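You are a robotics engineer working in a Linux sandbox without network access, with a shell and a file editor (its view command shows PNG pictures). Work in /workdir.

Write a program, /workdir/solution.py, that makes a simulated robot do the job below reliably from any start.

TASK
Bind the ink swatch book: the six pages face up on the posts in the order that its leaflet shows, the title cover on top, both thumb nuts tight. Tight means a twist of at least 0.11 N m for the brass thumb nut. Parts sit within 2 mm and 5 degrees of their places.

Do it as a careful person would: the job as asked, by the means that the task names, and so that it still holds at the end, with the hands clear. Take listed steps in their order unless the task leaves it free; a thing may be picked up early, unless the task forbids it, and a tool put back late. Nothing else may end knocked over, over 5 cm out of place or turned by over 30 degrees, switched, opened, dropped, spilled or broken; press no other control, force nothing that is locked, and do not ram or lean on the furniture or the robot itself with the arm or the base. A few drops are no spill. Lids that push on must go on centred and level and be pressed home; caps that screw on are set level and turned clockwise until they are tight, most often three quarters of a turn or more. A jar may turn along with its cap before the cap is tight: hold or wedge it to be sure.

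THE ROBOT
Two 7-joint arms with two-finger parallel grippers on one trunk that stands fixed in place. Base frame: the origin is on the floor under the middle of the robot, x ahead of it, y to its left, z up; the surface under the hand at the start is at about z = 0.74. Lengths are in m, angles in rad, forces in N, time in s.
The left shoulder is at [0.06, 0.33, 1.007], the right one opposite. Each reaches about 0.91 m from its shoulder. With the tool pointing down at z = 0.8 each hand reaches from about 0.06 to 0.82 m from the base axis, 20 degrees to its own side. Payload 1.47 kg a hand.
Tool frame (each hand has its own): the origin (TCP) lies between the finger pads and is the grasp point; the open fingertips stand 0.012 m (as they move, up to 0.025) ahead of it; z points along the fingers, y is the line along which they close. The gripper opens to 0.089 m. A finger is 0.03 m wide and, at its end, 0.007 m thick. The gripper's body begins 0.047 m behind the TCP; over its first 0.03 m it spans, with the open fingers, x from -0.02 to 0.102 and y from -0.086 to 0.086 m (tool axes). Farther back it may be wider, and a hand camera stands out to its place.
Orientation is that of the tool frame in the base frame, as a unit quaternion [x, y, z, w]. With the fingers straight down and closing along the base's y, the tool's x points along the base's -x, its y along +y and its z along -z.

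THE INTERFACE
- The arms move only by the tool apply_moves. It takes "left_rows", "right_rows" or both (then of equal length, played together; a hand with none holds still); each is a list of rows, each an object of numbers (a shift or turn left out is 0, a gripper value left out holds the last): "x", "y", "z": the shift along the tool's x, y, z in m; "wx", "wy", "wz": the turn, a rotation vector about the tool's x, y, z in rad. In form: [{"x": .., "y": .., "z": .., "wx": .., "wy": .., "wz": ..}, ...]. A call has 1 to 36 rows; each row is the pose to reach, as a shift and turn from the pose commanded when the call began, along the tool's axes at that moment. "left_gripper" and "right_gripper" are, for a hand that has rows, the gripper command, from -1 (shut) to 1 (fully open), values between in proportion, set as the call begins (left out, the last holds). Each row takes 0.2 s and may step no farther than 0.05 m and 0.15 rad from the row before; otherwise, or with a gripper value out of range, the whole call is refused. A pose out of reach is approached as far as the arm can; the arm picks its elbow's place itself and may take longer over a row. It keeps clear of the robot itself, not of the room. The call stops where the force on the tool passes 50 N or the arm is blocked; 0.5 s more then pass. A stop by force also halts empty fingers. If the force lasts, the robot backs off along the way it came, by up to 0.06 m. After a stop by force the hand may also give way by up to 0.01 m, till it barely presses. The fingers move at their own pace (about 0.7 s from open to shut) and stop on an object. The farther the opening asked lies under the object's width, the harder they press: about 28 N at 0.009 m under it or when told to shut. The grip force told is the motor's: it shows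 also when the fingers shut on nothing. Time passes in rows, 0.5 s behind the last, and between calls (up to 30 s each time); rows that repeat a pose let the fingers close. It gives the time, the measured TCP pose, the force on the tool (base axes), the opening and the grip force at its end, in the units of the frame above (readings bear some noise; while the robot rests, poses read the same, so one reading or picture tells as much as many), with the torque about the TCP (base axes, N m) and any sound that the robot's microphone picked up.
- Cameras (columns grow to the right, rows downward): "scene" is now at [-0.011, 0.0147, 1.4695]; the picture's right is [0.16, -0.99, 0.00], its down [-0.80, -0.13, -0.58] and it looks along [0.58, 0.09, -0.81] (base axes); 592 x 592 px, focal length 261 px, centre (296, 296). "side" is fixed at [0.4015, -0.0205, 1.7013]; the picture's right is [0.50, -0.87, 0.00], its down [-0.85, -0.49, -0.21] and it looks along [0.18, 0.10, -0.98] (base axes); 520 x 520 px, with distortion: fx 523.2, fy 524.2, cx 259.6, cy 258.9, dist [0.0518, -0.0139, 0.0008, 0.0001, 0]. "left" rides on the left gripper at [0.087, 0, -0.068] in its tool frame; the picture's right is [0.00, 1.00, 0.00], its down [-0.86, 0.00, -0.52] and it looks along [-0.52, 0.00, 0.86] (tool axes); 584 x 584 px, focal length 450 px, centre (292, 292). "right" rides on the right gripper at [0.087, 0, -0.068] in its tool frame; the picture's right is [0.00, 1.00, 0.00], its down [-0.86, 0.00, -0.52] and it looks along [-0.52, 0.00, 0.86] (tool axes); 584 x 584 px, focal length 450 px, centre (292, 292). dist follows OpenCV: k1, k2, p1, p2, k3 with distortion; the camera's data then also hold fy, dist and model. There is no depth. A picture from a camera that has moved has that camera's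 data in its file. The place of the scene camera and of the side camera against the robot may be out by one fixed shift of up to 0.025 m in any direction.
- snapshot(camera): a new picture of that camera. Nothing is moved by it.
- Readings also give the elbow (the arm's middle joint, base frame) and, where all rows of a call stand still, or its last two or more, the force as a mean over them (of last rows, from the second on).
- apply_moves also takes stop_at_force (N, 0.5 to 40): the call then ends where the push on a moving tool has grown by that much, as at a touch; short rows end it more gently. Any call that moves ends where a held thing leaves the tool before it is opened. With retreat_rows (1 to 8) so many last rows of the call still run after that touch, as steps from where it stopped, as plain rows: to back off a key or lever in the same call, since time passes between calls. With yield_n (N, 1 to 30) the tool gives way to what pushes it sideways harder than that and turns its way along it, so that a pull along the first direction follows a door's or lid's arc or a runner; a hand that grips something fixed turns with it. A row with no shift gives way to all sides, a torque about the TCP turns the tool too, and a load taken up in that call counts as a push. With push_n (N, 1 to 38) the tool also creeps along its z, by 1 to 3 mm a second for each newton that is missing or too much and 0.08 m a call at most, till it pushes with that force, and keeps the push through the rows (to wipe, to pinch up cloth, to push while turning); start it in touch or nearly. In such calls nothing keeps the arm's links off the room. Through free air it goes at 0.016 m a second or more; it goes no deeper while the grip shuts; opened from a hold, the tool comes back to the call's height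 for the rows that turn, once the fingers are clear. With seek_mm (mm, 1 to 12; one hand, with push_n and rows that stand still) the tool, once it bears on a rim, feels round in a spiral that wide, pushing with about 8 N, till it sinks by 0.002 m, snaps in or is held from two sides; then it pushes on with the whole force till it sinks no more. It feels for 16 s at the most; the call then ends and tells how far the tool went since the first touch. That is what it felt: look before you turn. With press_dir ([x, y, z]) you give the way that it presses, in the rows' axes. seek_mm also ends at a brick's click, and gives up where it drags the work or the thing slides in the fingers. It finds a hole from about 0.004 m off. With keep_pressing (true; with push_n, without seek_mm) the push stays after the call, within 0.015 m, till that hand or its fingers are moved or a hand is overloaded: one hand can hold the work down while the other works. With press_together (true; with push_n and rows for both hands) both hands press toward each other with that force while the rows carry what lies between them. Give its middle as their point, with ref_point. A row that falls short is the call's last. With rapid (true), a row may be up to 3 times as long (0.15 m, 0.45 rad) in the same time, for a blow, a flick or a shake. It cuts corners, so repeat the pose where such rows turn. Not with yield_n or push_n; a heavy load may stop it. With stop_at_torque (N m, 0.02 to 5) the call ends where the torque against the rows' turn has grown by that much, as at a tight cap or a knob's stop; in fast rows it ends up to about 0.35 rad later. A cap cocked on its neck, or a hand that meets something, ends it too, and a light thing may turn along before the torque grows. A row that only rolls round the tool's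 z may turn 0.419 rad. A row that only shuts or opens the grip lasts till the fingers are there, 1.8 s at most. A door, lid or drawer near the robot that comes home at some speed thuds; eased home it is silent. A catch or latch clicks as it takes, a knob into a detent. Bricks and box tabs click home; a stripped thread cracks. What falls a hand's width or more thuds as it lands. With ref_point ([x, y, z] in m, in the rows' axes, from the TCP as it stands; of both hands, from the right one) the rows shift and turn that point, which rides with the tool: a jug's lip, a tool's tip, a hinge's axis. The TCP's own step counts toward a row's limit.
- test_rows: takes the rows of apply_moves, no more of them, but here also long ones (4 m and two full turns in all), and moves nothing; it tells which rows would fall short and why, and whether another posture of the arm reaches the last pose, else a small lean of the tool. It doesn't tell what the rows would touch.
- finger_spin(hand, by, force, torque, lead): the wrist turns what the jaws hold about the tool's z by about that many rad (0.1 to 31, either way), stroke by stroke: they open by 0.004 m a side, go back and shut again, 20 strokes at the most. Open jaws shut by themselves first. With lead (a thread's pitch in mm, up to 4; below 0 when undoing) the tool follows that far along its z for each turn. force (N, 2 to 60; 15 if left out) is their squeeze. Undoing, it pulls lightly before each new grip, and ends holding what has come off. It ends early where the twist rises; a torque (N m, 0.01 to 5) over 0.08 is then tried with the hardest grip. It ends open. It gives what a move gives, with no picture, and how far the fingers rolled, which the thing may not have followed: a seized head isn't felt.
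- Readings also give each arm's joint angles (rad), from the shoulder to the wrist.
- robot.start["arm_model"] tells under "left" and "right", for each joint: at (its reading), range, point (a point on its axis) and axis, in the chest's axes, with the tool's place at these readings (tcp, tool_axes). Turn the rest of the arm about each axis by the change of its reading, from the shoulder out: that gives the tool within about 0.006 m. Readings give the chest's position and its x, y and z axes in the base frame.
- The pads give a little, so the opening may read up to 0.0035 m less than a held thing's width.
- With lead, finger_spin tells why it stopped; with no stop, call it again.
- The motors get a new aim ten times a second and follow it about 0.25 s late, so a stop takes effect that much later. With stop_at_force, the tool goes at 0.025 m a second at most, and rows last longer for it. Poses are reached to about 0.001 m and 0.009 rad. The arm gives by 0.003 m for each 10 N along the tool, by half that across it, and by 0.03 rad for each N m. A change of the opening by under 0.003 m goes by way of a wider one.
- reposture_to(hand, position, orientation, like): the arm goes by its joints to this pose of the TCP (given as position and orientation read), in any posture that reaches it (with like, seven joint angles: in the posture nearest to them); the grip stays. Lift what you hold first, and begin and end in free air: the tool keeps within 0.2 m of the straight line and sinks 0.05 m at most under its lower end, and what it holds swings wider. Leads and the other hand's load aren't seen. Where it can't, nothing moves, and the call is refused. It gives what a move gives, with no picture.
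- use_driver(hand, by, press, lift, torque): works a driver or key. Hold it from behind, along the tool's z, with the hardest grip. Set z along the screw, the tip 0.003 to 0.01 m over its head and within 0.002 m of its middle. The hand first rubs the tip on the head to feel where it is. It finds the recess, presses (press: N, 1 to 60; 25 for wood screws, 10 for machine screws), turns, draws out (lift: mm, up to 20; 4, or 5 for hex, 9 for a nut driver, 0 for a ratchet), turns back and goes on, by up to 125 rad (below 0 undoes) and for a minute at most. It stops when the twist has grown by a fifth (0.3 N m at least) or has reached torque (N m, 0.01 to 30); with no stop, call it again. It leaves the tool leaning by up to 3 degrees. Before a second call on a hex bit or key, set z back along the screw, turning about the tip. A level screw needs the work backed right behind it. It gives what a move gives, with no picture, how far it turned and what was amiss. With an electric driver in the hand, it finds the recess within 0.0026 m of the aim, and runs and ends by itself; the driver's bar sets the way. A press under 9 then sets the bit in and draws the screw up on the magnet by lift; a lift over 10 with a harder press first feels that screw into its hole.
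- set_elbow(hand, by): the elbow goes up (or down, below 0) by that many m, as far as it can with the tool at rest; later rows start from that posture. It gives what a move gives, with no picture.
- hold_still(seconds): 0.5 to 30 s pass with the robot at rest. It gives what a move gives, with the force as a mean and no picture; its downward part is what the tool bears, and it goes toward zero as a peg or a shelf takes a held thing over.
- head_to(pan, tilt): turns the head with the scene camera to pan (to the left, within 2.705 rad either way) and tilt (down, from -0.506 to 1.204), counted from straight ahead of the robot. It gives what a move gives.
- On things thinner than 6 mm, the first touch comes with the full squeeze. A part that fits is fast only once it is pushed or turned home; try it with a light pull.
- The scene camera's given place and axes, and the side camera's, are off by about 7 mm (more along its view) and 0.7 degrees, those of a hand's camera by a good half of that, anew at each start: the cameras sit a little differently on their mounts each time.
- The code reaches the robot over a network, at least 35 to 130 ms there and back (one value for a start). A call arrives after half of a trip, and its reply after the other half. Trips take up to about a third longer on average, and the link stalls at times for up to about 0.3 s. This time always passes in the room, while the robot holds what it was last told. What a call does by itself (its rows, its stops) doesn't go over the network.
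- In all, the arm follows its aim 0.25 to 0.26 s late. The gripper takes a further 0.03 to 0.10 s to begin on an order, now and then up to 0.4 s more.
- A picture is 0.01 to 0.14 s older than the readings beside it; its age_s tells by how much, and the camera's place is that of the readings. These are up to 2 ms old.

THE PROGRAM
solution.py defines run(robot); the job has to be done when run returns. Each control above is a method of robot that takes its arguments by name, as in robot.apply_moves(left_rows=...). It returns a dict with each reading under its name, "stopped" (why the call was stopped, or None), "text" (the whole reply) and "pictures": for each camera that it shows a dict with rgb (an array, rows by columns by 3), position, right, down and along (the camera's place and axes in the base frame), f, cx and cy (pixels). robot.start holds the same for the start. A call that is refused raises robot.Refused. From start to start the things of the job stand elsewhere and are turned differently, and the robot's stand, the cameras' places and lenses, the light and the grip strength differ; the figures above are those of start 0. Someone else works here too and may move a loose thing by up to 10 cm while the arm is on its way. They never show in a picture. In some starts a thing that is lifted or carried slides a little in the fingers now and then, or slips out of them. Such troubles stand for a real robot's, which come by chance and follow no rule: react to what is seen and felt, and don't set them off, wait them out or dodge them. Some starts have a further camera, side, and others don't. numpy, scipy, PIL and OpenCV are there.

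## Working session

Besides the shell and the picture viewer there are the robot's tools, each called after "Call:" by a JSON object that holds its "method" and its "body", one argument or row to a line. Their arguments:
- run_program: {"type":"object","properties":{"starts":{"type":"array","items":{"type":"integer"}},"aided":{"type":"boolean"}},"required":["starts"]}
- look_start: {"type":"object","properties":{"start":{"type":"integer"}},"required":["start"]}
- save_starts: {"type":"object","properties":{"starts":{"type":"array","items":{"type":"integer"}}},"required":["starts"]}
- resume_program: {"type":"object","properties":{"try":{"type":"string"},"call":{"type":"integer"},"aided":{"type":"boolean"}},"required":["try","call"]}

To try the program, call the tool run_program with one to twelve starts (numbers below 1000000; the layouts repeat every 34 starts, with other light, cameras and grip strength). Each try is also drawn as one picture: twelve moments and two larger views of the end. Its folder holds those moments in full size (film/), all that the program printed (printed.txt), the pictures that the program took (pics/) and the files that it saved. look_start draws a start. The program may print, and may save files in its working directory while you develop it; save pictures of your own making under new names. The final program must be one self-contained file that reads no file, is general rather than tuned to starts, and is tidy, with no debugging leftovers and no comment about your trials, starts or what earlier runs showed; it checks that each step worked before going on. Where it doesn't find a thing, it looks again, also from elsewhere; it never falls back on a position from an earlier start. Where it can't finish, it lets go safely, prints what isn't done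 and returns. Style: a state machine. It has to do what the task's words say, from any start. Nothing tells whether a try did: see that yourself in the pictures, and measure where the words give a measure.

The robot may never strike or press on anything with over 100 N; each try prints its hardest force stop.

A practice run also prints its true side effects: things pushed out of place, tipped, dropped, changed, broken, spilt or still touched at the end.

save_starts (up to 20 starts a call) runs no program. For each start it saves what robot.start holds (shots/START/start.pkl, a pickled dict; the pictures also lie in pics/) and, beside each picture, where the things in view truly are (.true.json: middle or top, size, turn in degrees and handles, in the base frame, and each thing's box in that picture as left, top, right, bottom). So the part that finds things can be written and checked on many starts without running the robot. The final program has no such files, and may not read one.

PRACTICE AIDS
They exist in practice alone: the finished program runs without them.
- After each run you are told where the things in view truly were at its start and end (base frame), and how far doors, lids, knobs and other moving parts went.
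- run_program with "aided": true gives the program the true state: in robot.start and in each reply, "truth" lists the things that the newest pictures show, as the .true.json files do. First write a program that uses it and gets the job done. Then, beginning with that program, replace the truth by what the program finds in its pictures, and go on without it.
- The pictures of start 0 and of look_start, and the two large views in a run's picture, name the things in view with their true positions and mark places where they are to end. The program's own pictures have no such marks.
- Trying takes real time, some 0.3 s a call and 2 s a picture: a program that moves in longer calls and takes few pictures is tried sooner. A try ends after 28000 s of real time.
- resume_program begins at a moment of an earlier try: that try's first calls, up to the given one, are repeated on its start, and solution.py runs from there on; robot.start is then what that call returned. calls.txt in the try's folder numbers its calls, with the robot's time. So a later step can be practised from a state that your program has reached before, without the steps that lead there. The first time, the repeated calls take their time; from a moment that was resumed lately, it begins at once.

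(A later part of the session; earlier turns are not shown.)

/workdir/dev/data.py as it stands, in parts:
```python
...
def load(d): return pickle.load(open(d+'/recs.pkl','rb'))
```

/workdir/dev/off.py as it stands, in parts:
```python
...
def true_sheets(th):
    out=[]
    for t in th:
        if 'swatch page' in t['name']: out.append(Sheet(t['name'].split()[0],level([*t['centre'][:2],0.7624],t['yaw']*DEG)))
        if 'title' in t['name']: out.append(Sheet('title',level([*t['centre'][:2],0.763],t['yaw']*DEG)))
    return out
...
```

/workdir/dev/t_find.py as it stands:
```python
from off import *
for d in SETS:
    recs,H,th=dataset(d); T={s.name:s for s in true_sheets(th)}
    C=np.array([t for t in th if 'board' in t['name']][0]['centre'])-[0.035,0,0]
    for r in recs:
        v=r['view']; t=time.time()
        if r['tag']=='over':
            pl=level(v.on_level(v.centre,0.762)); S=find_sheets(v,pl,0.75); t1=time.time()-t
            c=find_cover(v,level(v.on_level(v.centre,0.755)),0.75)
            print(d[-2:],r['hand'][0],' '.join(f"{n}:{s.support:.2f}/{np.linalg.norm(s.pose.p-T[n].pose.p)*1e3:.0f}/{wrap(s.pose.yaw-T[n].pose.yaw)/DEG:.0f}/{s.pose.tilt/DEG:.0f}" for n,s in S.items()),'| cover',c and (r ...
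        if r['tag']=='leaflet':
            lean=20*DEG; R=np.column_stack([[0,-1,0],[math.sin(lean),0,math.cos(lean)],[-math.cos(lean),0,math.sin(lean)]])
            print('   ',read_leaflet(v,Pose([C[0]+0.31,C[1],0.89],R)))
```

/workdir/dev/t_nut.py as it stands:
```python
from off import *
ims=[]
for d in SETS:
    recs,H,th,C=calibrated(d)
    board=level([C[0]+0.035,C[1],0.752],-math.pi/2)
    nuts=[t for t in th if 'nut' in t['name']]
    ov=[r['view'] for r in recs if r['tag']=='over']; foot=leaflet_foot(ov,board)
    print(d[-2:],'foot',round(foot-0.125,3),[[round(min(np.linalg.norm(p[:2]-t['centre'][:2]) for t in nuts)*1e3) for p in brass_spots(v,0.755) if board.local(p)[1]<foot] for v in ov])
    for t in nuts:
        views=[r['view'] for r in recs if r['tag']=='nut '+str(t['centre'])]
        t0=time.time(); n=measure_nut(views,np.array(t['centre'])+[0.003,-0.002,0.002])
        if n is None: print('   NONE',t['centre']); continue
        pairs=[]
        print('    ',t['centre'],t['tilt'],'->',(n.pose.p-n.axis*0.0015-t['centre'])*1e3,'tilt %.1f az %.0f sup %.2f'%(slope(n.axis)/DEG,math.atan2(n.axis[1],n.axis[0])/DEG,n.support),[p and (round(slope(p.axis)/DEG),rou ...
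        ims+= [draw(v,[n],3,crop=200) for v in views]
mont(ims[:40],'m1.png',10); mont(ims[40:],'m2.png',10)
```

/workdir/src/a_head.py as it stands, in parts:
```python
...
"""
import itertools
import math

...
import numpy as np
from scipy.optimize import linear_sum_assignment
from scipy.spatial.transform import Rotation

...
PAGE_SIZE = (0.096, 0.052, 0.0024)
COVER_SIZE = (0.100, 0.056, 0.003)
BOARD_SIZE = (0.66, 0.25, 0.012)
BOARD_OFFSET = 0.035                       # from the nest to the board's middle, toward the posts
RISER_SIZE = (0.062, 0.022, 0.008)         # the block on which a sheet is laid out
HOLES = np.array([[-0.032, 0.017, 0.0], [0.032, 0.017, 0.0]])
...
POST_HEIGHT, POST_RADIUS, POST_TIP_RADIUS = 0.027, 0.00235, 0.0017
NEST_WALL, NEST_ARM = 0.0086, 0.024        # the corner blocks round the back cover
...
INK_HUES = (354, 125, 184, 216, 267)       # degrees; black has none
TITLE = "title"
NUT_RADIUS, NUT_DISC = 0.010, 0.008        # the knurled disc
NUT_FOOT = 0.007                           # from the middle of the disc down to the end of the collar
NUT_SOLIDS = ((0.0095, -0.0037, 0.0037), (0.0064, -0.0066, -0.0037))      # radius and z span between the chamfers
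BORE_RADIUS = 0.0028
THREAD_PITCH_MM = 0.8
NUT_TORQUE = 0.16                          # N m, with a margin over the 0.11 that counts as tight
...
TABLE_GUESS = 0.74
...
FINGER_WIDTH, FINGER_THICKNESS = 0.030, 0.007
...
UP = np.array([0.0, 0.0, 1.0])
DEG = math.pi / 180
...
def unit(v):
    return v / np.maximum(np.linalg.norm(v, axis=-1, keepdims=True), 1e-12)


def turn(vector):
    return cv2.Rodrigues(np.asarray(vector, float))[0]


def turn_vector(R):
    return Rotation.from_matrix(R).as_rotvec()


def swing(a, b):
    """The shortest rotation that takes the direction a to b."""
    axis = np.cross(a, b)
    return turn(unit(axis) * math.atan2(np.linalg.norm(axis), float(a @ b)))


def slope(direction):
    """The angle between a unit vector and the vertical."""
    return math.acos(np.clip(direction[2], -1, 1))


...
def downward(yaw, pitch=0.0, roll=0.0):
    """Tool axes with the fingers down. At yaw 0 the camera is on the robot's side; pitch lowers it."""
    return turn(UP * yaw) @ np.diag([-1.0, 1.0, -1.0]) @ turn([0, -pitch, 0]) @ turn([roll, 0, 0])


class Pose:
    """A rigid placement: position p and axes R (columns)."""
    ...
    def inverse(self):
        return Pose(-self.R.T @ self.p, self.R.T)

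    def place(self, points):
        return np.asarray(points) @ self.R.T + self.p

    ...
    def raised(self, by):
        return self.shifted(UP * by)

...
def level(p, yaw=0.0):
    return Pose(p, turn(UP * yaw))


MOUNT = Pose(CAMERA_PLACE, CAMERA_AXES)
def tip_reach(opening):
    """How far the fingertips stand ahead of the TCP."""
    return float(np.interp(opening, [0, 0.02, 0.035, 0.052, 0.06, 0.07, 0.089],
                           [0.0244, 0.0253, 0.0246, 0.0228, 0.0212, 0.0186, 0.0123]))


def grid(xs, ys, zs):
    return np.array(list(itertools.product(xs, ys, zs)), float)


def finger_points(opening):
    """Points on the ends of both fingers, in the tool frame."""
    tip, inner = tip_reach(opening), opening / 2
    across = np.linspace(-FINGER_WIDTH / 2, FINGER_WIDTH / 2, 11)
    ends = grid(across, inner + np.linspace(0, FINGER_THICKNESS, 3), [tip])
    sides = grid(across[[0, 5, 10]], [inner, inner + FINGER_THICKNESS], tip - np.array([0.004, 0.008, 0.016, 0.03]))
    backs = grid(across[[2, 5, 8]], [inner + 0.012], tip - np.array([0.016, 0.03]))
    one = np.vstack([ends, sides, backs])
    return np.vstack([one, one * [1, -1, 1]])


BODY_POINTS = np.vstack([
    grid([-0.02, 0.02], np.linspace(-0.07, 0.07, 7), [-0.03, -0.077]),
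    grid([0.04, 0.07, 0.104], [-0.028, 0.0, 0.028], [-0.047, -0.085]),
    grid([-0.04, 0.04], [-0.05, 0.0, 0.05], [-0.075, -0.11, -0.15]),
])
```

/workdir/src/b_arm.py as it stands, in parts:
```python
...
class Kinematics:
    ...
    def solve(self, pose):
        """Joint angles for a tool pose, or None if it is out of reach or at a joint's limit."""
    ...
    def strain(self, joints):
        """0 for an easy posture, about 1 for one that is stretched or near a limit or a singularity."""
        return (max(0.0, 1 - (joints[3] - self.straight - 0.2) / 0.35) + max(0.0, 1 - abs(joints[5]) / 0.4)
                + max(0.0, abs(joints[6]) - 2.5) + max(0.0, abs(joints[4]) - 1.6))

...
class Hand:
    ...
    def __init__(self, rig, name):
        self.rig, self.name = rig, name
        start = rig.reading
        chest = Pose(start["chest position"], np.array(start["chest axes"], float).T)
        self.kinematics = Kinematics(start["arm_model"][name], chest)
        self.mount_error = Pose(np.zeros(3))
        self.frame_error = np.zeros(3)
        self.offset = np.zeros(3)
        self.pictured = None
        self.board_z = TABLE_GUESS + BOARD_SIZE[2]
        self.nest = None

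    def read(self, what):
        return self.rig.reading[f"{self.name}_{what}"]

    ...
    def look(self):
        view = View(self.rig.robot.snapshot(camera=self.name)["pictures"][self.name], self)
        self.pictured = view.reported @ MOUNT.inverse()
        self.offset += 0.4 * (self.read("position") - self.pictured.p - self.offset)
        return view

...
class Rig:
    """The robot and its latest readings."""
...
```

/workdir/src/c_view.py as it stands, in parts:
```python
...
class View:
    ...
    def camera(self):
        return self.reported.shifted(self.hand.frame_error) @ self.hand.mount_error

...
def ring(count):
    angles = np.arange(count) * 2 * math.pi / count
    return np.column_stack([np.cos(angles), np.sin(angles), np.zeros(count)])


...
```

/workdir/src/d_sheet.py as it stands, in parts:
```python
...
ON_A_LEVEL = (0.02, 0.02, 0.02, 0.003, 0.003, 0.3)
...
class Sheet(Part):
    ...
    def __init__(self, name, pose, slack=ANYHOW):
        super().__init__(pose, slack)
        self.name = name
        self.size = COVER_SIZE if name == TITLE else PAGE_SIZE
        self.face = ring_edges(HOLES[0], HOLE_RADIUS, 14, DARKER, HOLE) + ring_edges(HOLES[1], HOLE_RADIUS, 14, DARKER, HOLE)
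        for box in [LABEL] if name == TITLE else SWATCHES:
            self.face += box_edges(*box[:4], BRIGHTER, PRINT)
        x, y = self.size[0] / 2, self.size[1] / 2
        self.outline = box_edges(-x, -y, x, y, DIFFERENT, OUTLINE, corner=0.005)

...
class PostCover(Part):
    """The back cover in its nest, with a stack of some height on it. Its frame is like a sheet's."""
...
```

```bash
cd /workdir
cat > src/f_plan.py <<'E'


# ---------------------------------------------------------------- the scene
class Scene:
    """Where everything is, as far as it is known."""

    def __init__(self):
        self.cover = None
        self.board = None
        self.leaflet_foot = 0.0
        self.risers = []
        self.sheets = {}                   # the loose ones, by name
        self.bound = []                    # the names of those on the posts
        self.nuts = []                     # the loose ones
        self.on_post = [None, None]        # the nut that sits on each post

    def set_cover(self, cover):
        self.cover = cover
        self.board = level(cover.pose.place([0, BOARD_OFFSET, -COVER_SIZE[2]]), cover.pose.yaw)

    @property
    def stack(self):
        return sum(sheet_size(name)[2] for name in self.bound)

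    @property
    def post_top(self):
        return self.cover.pose.p[2] + POST_HEIGHT

    def post(self, index):
        return self.cover.pose.place(HOLES[index] + UP * POST_HEIGHT)

    def seat(self, name):
        """Where this sheet belongs if it is the next one on the stack."""
        return self.cover.pose.raised(self.stack + sheet_size(name)[2])

    def leaflet(self, lean):
        """A plane through the leaflet's foot, leaning back by that much: x to the right, y up along it."""
        return self.board @ Pose([0, self.leaflet_foot, -BOARD_SIZE[2]], turn([math.pi / 2 - lean, 0, 0]))

    def solids(self):
        """Everything that stands on the table: its owner, the middle of its top, its length and its width."""
        yield "board", self.board, BOARD_SIZE
        yield "leaflet", self.leaflet(LEAFLET_LEAN - 5 * DEG) @ Pose([0, 0.17, 0]), (1.0, 0.34)
        yield "nest", self.cover.pose, np.add(COVER_SIZE, 2 * NEST_WALL)
        yield "stack", self.cover.pose.raised(self.stack), sheet_size(self.bound[-1]) if self.bound else COVER_SIZE
        for riser in self.risers:
            yield "riser", riser, RISER_SIZE
        for sheet in self.sheets.values():
            yield sheet.name, sheet.pose, sheet.size
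        for index, nut in enumerate(self.on_post):
            yield index, level(self.post(index)), (2 * POST_RADIUS,) * 2
            if nut:
                yield index, level(nut.pose.p + UP * NUT_DISC / 2), (2 * NUT_RADIUS,) * 2
        for nut in self.nuts:
            yield nut, level(nut.pose.p + UP * NUT_RADIUS), (2.2 * NUT_RADIUS,) * 2

    def heights(self, points, without=None):
        """How far each point is above what lies under it."""
        heights = points[..., 2] - self.board.p[2] + BOARD_SIZE[2]
        for owner, top, size in self.solids():
            if owner != without:
                local = top.local(points)
                over = (np.abs(local[..., 0]) < size[0] / 2 + 0.001) & (np.abs(local[..., 1]) < size[1] / 2 + 0.001)
                heights = np.where(over, np.minimum(heights, local[..., 2]), heights)
        return heights

    def room(self, pose, openings, without=None):
        """How far a hand could sink from this pose before it meets something; its body keeps a margin."""
        fingers = np.vstack([finger_points(opening) for opening in openings])
        heights = self.heights(pose.place(np.vstack([fingers, BODY_POINTS])), without)
        return min(heights[:len(fingers)].min(), heights[len(fingers):].min() - 0.006)

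    def effort(self, hand, pose):
        """How hard it is for the arm to take this pose: infinite if it can't, or if it would stick out past the work."""
        wrist = self.board.local(pose.p - hand.kinematics.wrist_back * pose.R[:, 2])
        joints = hand.kinematics.solve(pose) if abs(wrist[0]) < BOARD_SIZE[0] / 2 + 0.14 else None
        if joints is None:
            return math.inf
        other = hand.other.parking
        if min(np.linalg.norm((point - other.p)[:2]) for point in (pose.p, self.board.place(wrist))) < 0.22:
            return math.inf
        return hand.kinematics.strain(joints)

    def free_spots(self, radius):
        """Level places with nothing else within the radius."""
        spots = self.board.place(grid(np.arange(-0.3, 0.301, 0.03), np.arange(-0.26, 0.1, 0.02), [0]))
        around = np.vstack([np.zeros(3), *(radius * part * ring(16) for part in (0.35, 0.7, 1))])
        heights = self.heights(spots[:, None] + around)
        flat = np.ptp(heights, axis=1) < 0.0005
        return spots[flat] - np.outer(heights[flat, 0], UP)


# ---------------------------------------------------------------- choosing grasps
GRIP_DEPTH = 0.0065                        # how far the fingertips reach below a sheet where there is room
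FINGER_GAP = 0.0012                        # the least room left under the fingertips
NUT_OPENING = 2 * NUT_RADIUS + 0.010
Grasp = collections.namedtuple("Grasp", "hand pose width opening touch then")


def cheapest(options, assess):
    """Of (cost, ...) options the result with the least cost in all; assess gives an option's further cost and result."""
    best, result = math.inf, None
    for cost, *option in sorted(options, key=lambda option: option[0]):
        if cost >= best:
            break
        further, outcome = assess(*option)
        if cost + further < best:
            best, result = cost + further, outcome
    return result


def pad_middle(pitch, height, opening):
    """The middle of the line in which a level plane, this high over the finger's lowest point, cuts its pad."""
    tip, x = tip_reach(opening), np.linspace(-FINGER_WIDTH / 2, FINGER_WIDTH / 2, 31)
    z = tip + (FINGER_WIDTH / 2 * abs(math.sin(pitch)) - x * math.sin(pitch) - height) / math.cos(pitch)
    return np.array([x[z <= tip].mean(), 0, z[z <= tip].mean()])


def threading_pose(scene, hand, name, grip, width):
    """The tool pose in which to let go of a sheet held as grip (its pose in the tool frame), and its cost."""
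    best = math.inf, None
    for lean in (0, -4, 4, -8, 8):
        hinge = Pose(HOLES.mean(axis=0))
        pose = scene.seat(name) @ hinge @ Pose(np.zeros(3), turn([lean * DEG, 0, 0])) @ hinge.inverse() @ grip.inverse()
        lift = max(0.0008 + 0.045 * abs(math.sin(lean * DEG)), FINGER_GAP - scene.room(pose, (width, width + 0.012)))
        if POST_HEIGHT - scene.stack - lift > 0.003:
            cost = scene.effort(hand, pose.raised(lift)) + 0.25 * abs(lean)
            best = min(best, (cost, pose.raised(lift)), key=lambda item: item[0])
        if best[0] < 1:
            break
    return best


def plan_sheet_grasp(scene, sheet, hands, failed=(), near=None):
    """A grasp across the sheet from which it can go onto the posts, or else at least be moved (then is None)."""
    pose = sheet.pose if sheet.pose.tilt > 2.5 * DEG else level(sheet.pose.p, sheet.pose.yaw)
    sag = abs(pose.R[2, 1])
    unrolled = swing(pose.R[:, 1], unit(np.cross(UP, pose.R[:, 0]))) @ pose.R
    frames = [pose] + [Pose(pose.p - UP * sag * sheet.size[1] / 2, unrolled)] * int(sag > 0.04)

    def assess(hand, frame, side, pitch, skew, shift, gap):
        R = downward(side + skew, pitch)
        if near and np.linalg.norm(turn_vector(near.R.T @ frame.R @ R)) > 0.1:
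            return math.inf, None
        width = sheet.size[1] * (frame.R[:, 1] @ pose.R[:, 1])
        opening = width / math.cos(skew) + FINGER_WIDTH * abs(math.tan(skew)) + 2 * gap
        middle = pad_middle(pitch, GRIP_DEPTH + sheet.size[2] / 2, width)
        tool = frame @ Pose(np.array([shift, 0, -sheet.size[2] / 2]) - R @ middle, R)
        room = scene.room(tool, (width, opening), sheet.name)
        depth = GRIP_DEPTH + min(0, room - FINGER_GAP)
        touch = depth < 0.0008
        if depth < -0.002:
            return math.inf, None
        tool = tool.raised(-room if touch else GRIP_DEPTH - depth)
        cost = scene.effort(hand, tool) + 1 - depth / GRIP_DEPTH + touch * (0.7 + 3 * abs(pitch))
        if cost == math.inf:
            return cost, None
        cost += sum(np.linalg.norm(tool.p - other.p) < 0.012 for other in failed)
        further, then = threading_pose(scene, hand, sheet.name, tool.inverse() @ pose, width)
        return cost + min(further, 4), Grasp(hand, tool, width, opening, touch, then)

    options = [(0.012 * abs(pitch) * (1 + (pitch > 0)) + 0.1 * abs(skew) + 14 * abs(shift) + 0.3 * (gap < 0.005),
                hand, frame, side, pitch * DEG, skew * DEG, shift, gap)
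               for hand, frame, side, pitch, skew, shift, gap in itertools.product(
                   hands, frames, (0, math.pi), (0, -10, -20, -30, -40, 10, 20), (0, -8, 8, -16, 16, -22, 22),
                   (0, -0.012, 0.012, -0.024, 0.024, -0.034, 0.034, -0.043, 0.043), (0.006, 0.003))]
    return cheapest(options, assess)


def nut_height(tilt):
    """How high the middle of a nut's disc is when it touches a level surface at this tilt."""
    down, out = math.cos(tilt), math.sin(tilt)
    return max(NUT_FOOT * down + NUT_SOLIDS[1][0] * out, NUT_DISC / 2 * abs(down) + NUT_RADIUS * out)


def nut_on_post_pose(scene, hand, index, grip):
    """The tool pose that has a nut held as grip upright on a post's tip, and its cost."""
    pitch = math.atan2(-grip.R[0, 2], -grip.R[2, 2])
    best = math.inf, None
    for yaw in np.arange(0, 360, 15) * DEG:
        R = downward(yaw, pitch)
        R = swing(R @ grip.R[:, 2], UP) @ R
        pose = Pose(scene.post(index) + UP * NUT_FOOT - R @ grip.p, R)
        if scene.room(pose.raised(-NUT_SLIDE), (2 * NUT_RADIUS, NUT_OPENING), index) > FINGER_GAP:
            cost = scene.effort(hand, pose) + 0.08 * np.linalg.norm(turn_vector(hand.pose.R.T @ R))
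            best = min(best, (cost, pose), key=lambda item: item[0])
    return best


def nut_rest_pose(scene, hand, grip, pitch):
    """The tool pose of that pitch that sets a nut held as grip down on a free spot, and its cost."""
    def assess(spot, R):
        pose = Pose(spot + UP * nut_height(slope(R @ grip.R[:, 2])) - R @ grip.p, R)
        lack = 0.0005 - scene.room(pose, (2 * NUT_RADIUS, NUT_OPENING))
        if lack > 0.002:
            return math.inf, None
        pose = pose.raised(max(lack, 0))
        cost = scene.effort(hand, pose)
        return cost, (cost, pose)

    easy = hand.kinematics.shoulder[:2] * [1, 0.5] + [0.46, 0]
    spots = sorted(scene.free_spots(0.04), key=lambda spot: np.linalg.norm(spot[:2] - easy))[:60:5]
    options = [(2 * np.linalg.norm(spot[:2] - easy), spot, downward(yaw * DEG, pitch))
               for spot in spots for yaw in range(0, 360, 30)]
    return cheapest(options, assess) or (math.inf, None)


def plan_nut_grasp(scene, nut, hands, index, failed=(), near=None):
    """A grasp on the rim. If the nut can't go onto the post from it, then is the pitch at which to set it down:
    near enough to upright to settle so, or else on its rim."""
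    tilt = slope(nut.axis)
    axis = UP if tilt < 9 * DEG else -UP if tilt > 171 * DEG else nut.axis
    yaws = np.arange(0, 360, 15) * DEG if abs(axis[2]) == 1 else math.atan2(axis[1], axis[0]) + np.array([0, math.pi])
    tip = tip_reach(2 * NUT_RADIUS)
    rests, posts = {}, {}

    def outcomes(held, x, depth):
        """The ways to go on with the nut's axis as held, by their costs: None for the post, or a pitch."""
        upright = math.atan2(-held[0], -held[2])

        def hang(pitch):
            return FINGER_WIDTH / 2 * abs(math.sin(pitch)) - x * math.sin(pitch) + depth * math.cos(pitch)
        if -50 * DEG < upright < 22 * DEG and hang(upright) < NUT_FOOT + 0.003:
            yield 0.5 * abs(upright), None
        for pitch in np.arange(-70, 31, 5) * DEG:
            left = slope(downward(0, pitch) @ held)
            if hang(pitch) < nut_height(left) - 0.0005:
                if left < 27 * DEG:
                    yield 2 + 0.5 * abs(pitch) + 2 * left, pitch
                elif tilt > 115 * DEG and 55 * DEG < left < 103 * DEG:
                    yield 2 + 0.5 * abs(pitch) + 3 * max(0, left - math.pi / 2), pitch

    def assess(hand, R, point, then):
        tool = Pose(nut.pose.p - R @ point, R)
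        if scene.room(tool, (2 * NUT_RADIUS, NUT_OPENING), nut) < 0.0009:
            return math.inf, None
        cost = scene.effort(hand, tool) + 0.05 * np.linalg.norm(turn_vector(hand.pose.R.T @ R))
        if cost == math.inf:
            return cost, None
        cost += 0.5 * sum(np.linalg.norm(turn_vector(other.R.T @ R)) < 0.4 for other in failed)
        grip = Pose(point, R.T @ upright_along(axis))
        key = hand, round(math.atan2(grip.R[0, 2], grip.R[2, 2]), 2) if then is None else then
        if then is None and key not in posts:
            posts[key] = nut_on_post_pose(scene, hand, index, grip)[0]
        if then is not None and key not in rests:
            rests[key] = nut_rest_pose(scene, hand, grip, then)[0]
        return cost + (posts if then is None else rests)[key], Grasp(hand, tool, 2 * NUT_RADIUS, NUT_OPENING, False, then)

    options, ways = [], {}
    for yaw, pitch in itertools.product(yaws, np.arange(-70, 31, 5) * DEG):
        R = downward(yaw, pitch)
        if near and np.linalg.norm(turn_vector(near.R.T @ R)) > 0.15:
            continue
        held = R.T @ axis
        key = round(math.atan2(held[0], held[2]), 2)
        if key not in ways:
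            ways[key] = []
            for x, depth in itertools.product((0, -4, 4, -7, 7, -10, 10, -12, 12), (2, 3, 4, 5, 6, 8)):
                point = np.array([x / 1000, 0, tip - depth / 1000])
                line = point + np.outer(np.linspace(-0.005, 0.005, 11), held)
                inset = np.minimum(FINGER_WIDTH / 2 - np.abs(line[:, 0]), tip - line[:, 2])
                hold = np.clip(inset / 0.002 + 0.5, 0, 1).mean()
                onward = sorted(outcomes(held, x / 1000, depth / 1000), key=lambda way: way[0])
                ways[key] += [(cost + 3 * (1 - hold) + 0.01 * abs(x) + 0.1 * max(0, 4 - depth), point, then)
                              for cost, then in onward[:2] if hold > 0.6]
        options += [(cost + 0.5 * abs(pitch), hand, R, point, then) for cost, point, then in ways[key] for hand in hands]
    return cheapest(options, assess)
E
python3 - <<'E'
s=open('/workdir/src/a_head.py').read()
s=s.replace("import itertools\n","import collections\nimport itertools\n").replace("from scipy.optimize import linear_sum_assignment\n","")
s=s.replace("THREAD_PITCH_MM","NUT_SLIDE = 0.0045                         # how far it slides down a post before the thread begins\nTHREAD_PITCH_MM")
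s=s.replace('TITLE = "title"\n','TITLE = "title"\nLEAFLET_LEAN = math.radians(33)\n')
s=s.replace('''def slope(direction):''','''def upright_along(axis):
    """Axes whose z is the given unit vector."""
    return turn(UP * math.atan2(axis[1], axis[0])) @ turn([0, slope(axis), 0])


def slope(direction):''')
s=s.replace('''def grid(xs''','''def sheet_size(name):
    return COVER_SIZE if name == TITLE else PAGE_SIZE


def grid(xs''')
s=s.replace('''    grid([-0.04, 0.04], [-0.05, 0.0, 0.05], [-0.075, -0.11, -0.15]),
''','''    grid([-0.04, 0.04], [-0.05, 0.0, 0.05], [-0.075, -0.11, -0.15]),
    grid([-0.055, 0.055], [-0.06, 0.0, 0.06], [-0.2, -0.25, -0.3]),
''')
s=s.replace("def finger_points(opening):","@functools.lru_cache(maxsize=64)\ndef finger_points(opening):").replace("import itertools\n","import functools\nimport itertools\n")
open('/workdir/src/a_head.py','w').write(s)
s=open('/workdir/src/d_sheet.py').read()
s=s.replace("self.size = COVER_SIZE if name == TITLE else PAGE_SIZE","self.size = sheet_size(name)")
open('/workdir/src/d_sheet.py','w').write(s)
s=open('/workdir/src/b_arm.py').read()
s=s.replace('''        self.board_z = TABLE_GUESS + BOARD_SIZE[2]
        self.nest = None
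''','''        self.parking = Pose([0.30, self.kinematics.shoulder[1], 1.02], downward(math.pi))

    @property
    def other(self):
        return next(hand for hand in self.rig.hands if hand is not self)
''').replace("self.pictured = view.reported @ MOUNT.inverse()","self.pictured = view.tool")
open('/workdir/src/b_arm.py','w').write(s)
E
cd dev; cat > t_plan.py <<'E'
from off import *
import json
def truth_of(n):
    th={}
    for f in glob.glob(f'/workdir/shots/{n}/pics/*.true.json'):
        for t in json.load(open(f))['things']: th[(t['name'],tuple(t['centre']))]=t
    return list(th.values())
def make(n):
    class R: start=pickle.load(open(f'/workdir/shots/{n}/start.pkl','rb'))
    rig=Rig(R); th=truth_of(n); sc=Scene()
    S=true_sheets(th); g=[s for s in S if s.name=='title'][0].pose.p-[0.11,0.08,0]
    sc.set_cover(PostCover(level([g[0],g[1],0.755],-math.pi/2),ON_A_LEVEL)); sc.leaflet_foot=0.125+0.03
    sc.sheets={s.name:s for s in S}; sc.risers=[level([*s.pose.p[:2],0.76],s.pose.yaw) for s in S]
    for t in th:
        if 'nut' in t['name']:
            R_=turn([0,(-1 if t['centre'][0]<g[0] else 1)*t['tilt']*DEG,0]); c=np.array(t['centre']); z=(0.752 if c[2]>0.755 else 0.74)+nut_height(t['tilt']*DEG)
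            sc.nuts.append(Nut(Pose([*(c+R_[:,2]*0.0015)[:2],z],R_)))
    for h in rig.hands: h.pictured=h.parking
    return rig,sc
def desc(P):
    if P is None: return 'None'
    y=math.atan2(-P.R[0,1],P.R[1,1]); return f"y{y/DEG:.0f} p{-math.asin(P.R[2,0])/DEG:.0f}"+(f" r{math.asin(P.R[2,1])/DEG:.0f}" if abs(P.R[2,1])>0.01 else '')
if __name__=='__main__':
  for n in map(int,sys.argv[1:]):
    rig,sc=make(n); out=[]; t0=time.time()
    for name in ('black','purple','blue','teal','green','red','title'):
        if name not in sc.sheets: out.append('?'); sc.bound.append(name); continue
        g=plan_sheet_grasp(sc,sc.sheets[name],rig.hands)
        out.append(f"{name[:3]}:"+('NONE' if g is None else f"{g.hand.name[0]} {desc(g.pose)} s{sc.sheets[name].pose.local(g.pose.place([0,0,0.018]))[0]*1e3:.0f}>{desc(g.then)}"))
        del sc.sheets[name]; sc.bound.append(name)
    print(n,sc.cover.pose.p[:2],' | '.join(out),'%.1fs'%(time.time()-t0))
    for i,nut in enumerate(list(sc.nuts)):
        for k in range(4):
            t0=time.time(); g=plan_nut_grasp(sc,nut,rig.hands,i)
            if g is None: print('      nut',nut.pose.p,slope(nut.axis)/DEG,'NONE'); break
            sc.nuts.remove(nut); grip=g.pose.inverse()@nut.pose
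            P=nut_on_post_pose(sc,g.hand,i,grip) if g.then is None else nut_rest_pose(sc,g.hand,grip,g.then)
            left=slope((P[1]@grip).R[:,2])
            if g.then is not None or slope(nut.axis)>0.01 or desc(g.pose)[-2:] not in ('p0','-0'): print('      nut',nut.pose.p*1e3,'t%.0f'%(slope(nut.axis)/DEG),g.hand.name[0],desc(g.pose),grip.p*1e3,'post' if g.then is None else 'rest',desc(P[1]),P[1].p,'cost %.2f left %.0f'%(P[0],left/DEG),'%.1fs'%(time.time()-t0))
            if g.then is None: break
            q=P[1]@grip; tl=0 if left<0.8 else math.pi/2; z=q.p[2]-sc.heights(q.p)+nut_height(tl)
            nut=Nut(Pose([*q.p[:2],z],turn(UP*math.atan2(q.R[1,2],q.R[0,2]))@turn([0,tl,0]))); sc.nuts.append(nut)
E
python3 t_plan.py 0 3 7 10 12 14 15 18 21 23 26 28 29 30 31
```

```text
0 [0.6  0.07] bla:r y-177 p-0 s0>y90 p-0 | pur:l y178 p-0 s0>y90 p-0 | blu:r y178 p-0 s0>y-90 p-0 | tea:l y-179 p-0 s0>y90 p-0 | gre:l y-178 p-0 s0>y-90 p-0 | red:l y177 p-0 s0>y90 p-0 | tit:l y-93 p-0 s0>y-90 p-0 0.0s
3 [ 0.6  -0.03] bla:r y-177 p-0 s0>y90 p-0 | pur:l y178 p-0 s0>y90 p-0 | blu:r y178 p-0 s0>y-90 p-0 | tea:l y-179 p-0 s0>y90 p-0 | gre:l y-178 p-0 s0>y-90 p-0 | red:r y177 p-0 s0>y90 p-0 | tit:l y87 p-10 s0>y90 p-10 0.1s
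      nut [500.04   9.   749.49] t40 l y-0 p5 [-7.   0.  19.3] post y-165 p-35 [0.61 0.   0.81] cost 0.05 left 0 1.3s
7 [0.7  0.02] bla:r y-177 p10 s-0>y90 p10 | pur:l y178 p-10 s0>y90 p-10 | blu:r y178 p-10 s12>y-90 p-10 | tea:l y-179 p-10 s0>y90 p-10 | gre:l y-178 p10 s0>y-90 p10 | red:l y177 p-20 s4>y90 p-20 | tit:l y109 p-40 s7>y112 p-40 1.2s
      nut [555.  84. 747.] t0 l y180 p-5 [-4.   0.  20.3] post y180 p-5 [0.72 0.05 0.81] cost 0.01 left 0 2.3s
      nut [ 601.04 -287.    749.49] t40 r y180 p-50 [-12.    0.   20.3] post y180 p-10 [ 0.73 -0.01  0.81] cost 0.01 left 0 1.2s
10 [0.6  0.07] bla:r y-177 p-0 s0>y90 p-0 | pur:l y178 p-0 s0>y90 p-0 | blu:r y178 p-0 s0>y-90 p-0 | tea:l y-179 p-0 s0>y90 p-0 | gre:l y-178 p-0 s0>y-90 p-0 | red:l y177 p-0 s0>y90 p-0 | tit:l y-93 p-0 s0>y-90 p-0 0.0s
      nut [769.96 -30.   749.49] t40 r y180 p-25 [-10.    0.   21.3] rest y120 p-65 [ 0.67 -0.16  0.78] cost 0.00 left 0 1.8s
12 [ 0.55 -0.03] bla:r y-177 p-0 s0>y90 p-0 | pur:l y178 p-0 s0>y90 p-0 | blu:r y178 p-0 s0>y-90 p-0 | tea:l y-179 p-0 s0>y90 p-0 | gre:l y-178 p-0 s0>y-90 p-0 | red:l y-3 p-0 s0>y-90 p-0 | tit:l y-93 p-0 s0>y-90 p-0 0.0s
      nut [ 451.5 -273.   750. ] t90 r y-0 p15 [-10.    0.   23.3] rest y120 p-70 [ 0.6  -0.16  0.78] cost 0.04 left 5 1.8s
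14 [0.55 0.07] bla:l y3 p-0 s0>y-90 p-0 | pur:l y178 p-0 s0>y90 p-0 | blu:r y178 p-0 s0>y-90 p-0 | tea:l y-179 p-0 s0>y90 p-0 | gre:l y-178 p-0 s0>y-90 p-0 | red:l y177 p-0 s0>y90 p-0 | tit:l y-93 p-0 s0>y-90 p-0 0.0s
      nut [722. 199. 747.] t0 l y165 p-45 [-12.    0.   21.3] post y-165 p-45 [0.56 0.1  0.81] cost 0.07 left 0 4.8s
      nut [719.1  -22.   750.04] t47 r y180 p-25 [-10.    0.   21.3] rest y120 p-70 [ 0.6  -0.16  0.78] cost 0.03 left 2 1.6s
15 [ 0.55 -0.03] bla:r y-177 p-0 s0>y90 p-0 | pur:l y178 p-0 s0>y90 p-0 | blu:r y178 p-0 s0>y-90 p-0 | tea:l y-179 p-0 s0>y90 p-0 | gre:l y-178 p-0 s0>y-90 p-0 | red:l y-3 p-0 s0>y-90 p-0 | tit:l y-93 p-0 s0>y-90 p-0 0.0s
      nut [720.56 -82.   748.89] t22 l y180 p-25 [-7.   0.  20.3] post y-165 p-47 [ 0.56 -0.    0.81] cost 0.07 left 0 1.4s
18 [0.6  0.07] bla:r y-177 p-0 s0>y90 p-0 | pur:l y178 p-0 s0>y90 p-0 | blu:r y178 p-0 s0>y-90 p-0 | tea:l y-179 p-0 s0>y90 p-0 | gre:l y-178 p-0 s0>y-90 p-0 | red:l y177 p-0 s0>y90 p-0 | tit:l y-93 p-0 s0>y-90 p-0 0.0s
      nut [ 0.49 -0.2   0.74] 180.0 NONE
21 [0.6  0.07] bla:r y-177 p-0 s0>y90 p-0 | pur:l y178 p-0 s0>y90 p-0 | blu:r y178 p-0 s0>y-90 p-0 | tea:l y-179 p-0 s0>y90 p-0 | gre:l y-178 p-0 s0>y-90 p-0 | red:l y177 p-0 s0>y90 p-0 | tit:l y-93 p-0 s0>y-90 p-0 0.0s
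      nut [497.5 111.  750. ] t90 r y180 p-70 [-7.   0.  23.3] post y135 p20 [0.63 0.03 0.81] cost 0.07 left 0 1.2s
23 [0.65 0.07] bla:l y-177 p-20 s4>y90 p-20 | pur:l y178 p-0 s0>y90 p-0 | blu:r y178 p-10 s-0>y-90 p-10 | tea:l y-179 p-0 s0>y90 p-0 | gre:l y-178 p-0 s0>y-90 p-0 | red:l y177 p-0 s0>y90 p-0 | tit:l y87 p-20 s3>y90 p-20 0.2s
      nut [ 0.54 -0.2   0.74] 180.0 NONE
26 [ 0.55 -0.03] bla:r y-177 p-0 s0>y90 p-0 | pur:l y178 p-0 s0>y90 p-0 | blu:r y178 p-0 s0>y-90 p-0 | tea:l y-179 p-0 s0>y90 p-0 | gre:l y-178 p-0 s0>y-90 p-0 | red:l y-3 p-0 s0>y-90 p-0 | tit:l y-93 p-0 s0>y-90 p-0 0.0s
      nut [ 0.44 -0.38  0.74] 180.0 NONE
28 [ 0.55 -0.03] bla:r y-177 p-0 s0>y90 p-0 | pur:l y178 p-0 s0>y90 p-0 | blu:r y178 p-0 s0>y-90 p-0 | tea:l y-179 p-0 s0>y90 p-0 | gre:l y-178 p-0 s0>y-90 p-0 | red:l y-3 p-0 s0>y-90 p-0 | tit:l y-93 p-0 s0>y-90 p-0 0.0s
      nut [ 0.43 -0.12  0.74] 180.0 NONE
29 [0.7  0.07] bla:l y-177 p-30 s6>y90 p-30 | pur:l y178 p-0 s0>y90 p-0 | blu:r y178 p-20 s-4>y-90 p-20 | tea:l y-179 p-0 s0>y90 p-0 | gre:l y-178 p-0 s0>y-90 p-0 | red:l y177 p-10 s0>y90 p-10 | tit:l y109 p-40 s7>y112 p-40 1.5s
      nut [ 780. -165.  759.] t0 r y180 p-25 [-12.    0.   20.3] post y-165 p-25 [0.72 0.1  0.81] cost 0.04 left 0 4.0s
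      nut [ 618. -227.  759.] t0 r y150 p-15 [-12.    0.   20.3] post y-165 p-15 [0.72 0.04 0.81] cost 0.03 left 0 3.3s
30 [0.6  0.07] bla:r y-177 p-0 s0>y90 p-0 | pur:l y178 p-0 s0>y90 p-0 | blu:r y178 p-0 s0>y-90 p-0 | tea:l y-179 p-0 s0>y90 p-0 | gre:l y-178 p-0 s0>y-90 p-0 | red:l y177 p-0 s0>y90 p-0 | tit:l y-93 p-0 s0>y-90 p-0 0.0s
      nut [741.  20. 759.] t0 l y180 p-15 [-12.    0.   20.3] post y180 p-15 [0.62 0.1  0.81] cost 0.02 left 0 2.6s
      nut [772. 139. 747.] t0 l y-165 p-40 [-12.   -0.   21.3] post y-165 p-40 [0.61 0.04 0.81] cost 0.06 left 0 4.1s
31 [0.55 0.07] bla:l y3 p-0 s0>y-90 p-0 | pur:l y178 p-0 s0>y90 p-0 | blu:r y178 p-0 s0>y-90 p-0 | tea:l y-179 p-0 s0>y90 p-0 | gre:l y-178 p-0 s0>y-90 p-0 | red:l y177 p-0 s0>y90 p-0 | tit:l y-93 p-0 s0>y-90 p-0 0.0s
      nut [452.5 -18.  750. ] t90 r y-0 p10 [-10.    0.   21.3] rest y120 p-70 [ 0.6  -0.16  0.78] cost 0.03 left 10 1.3s
```

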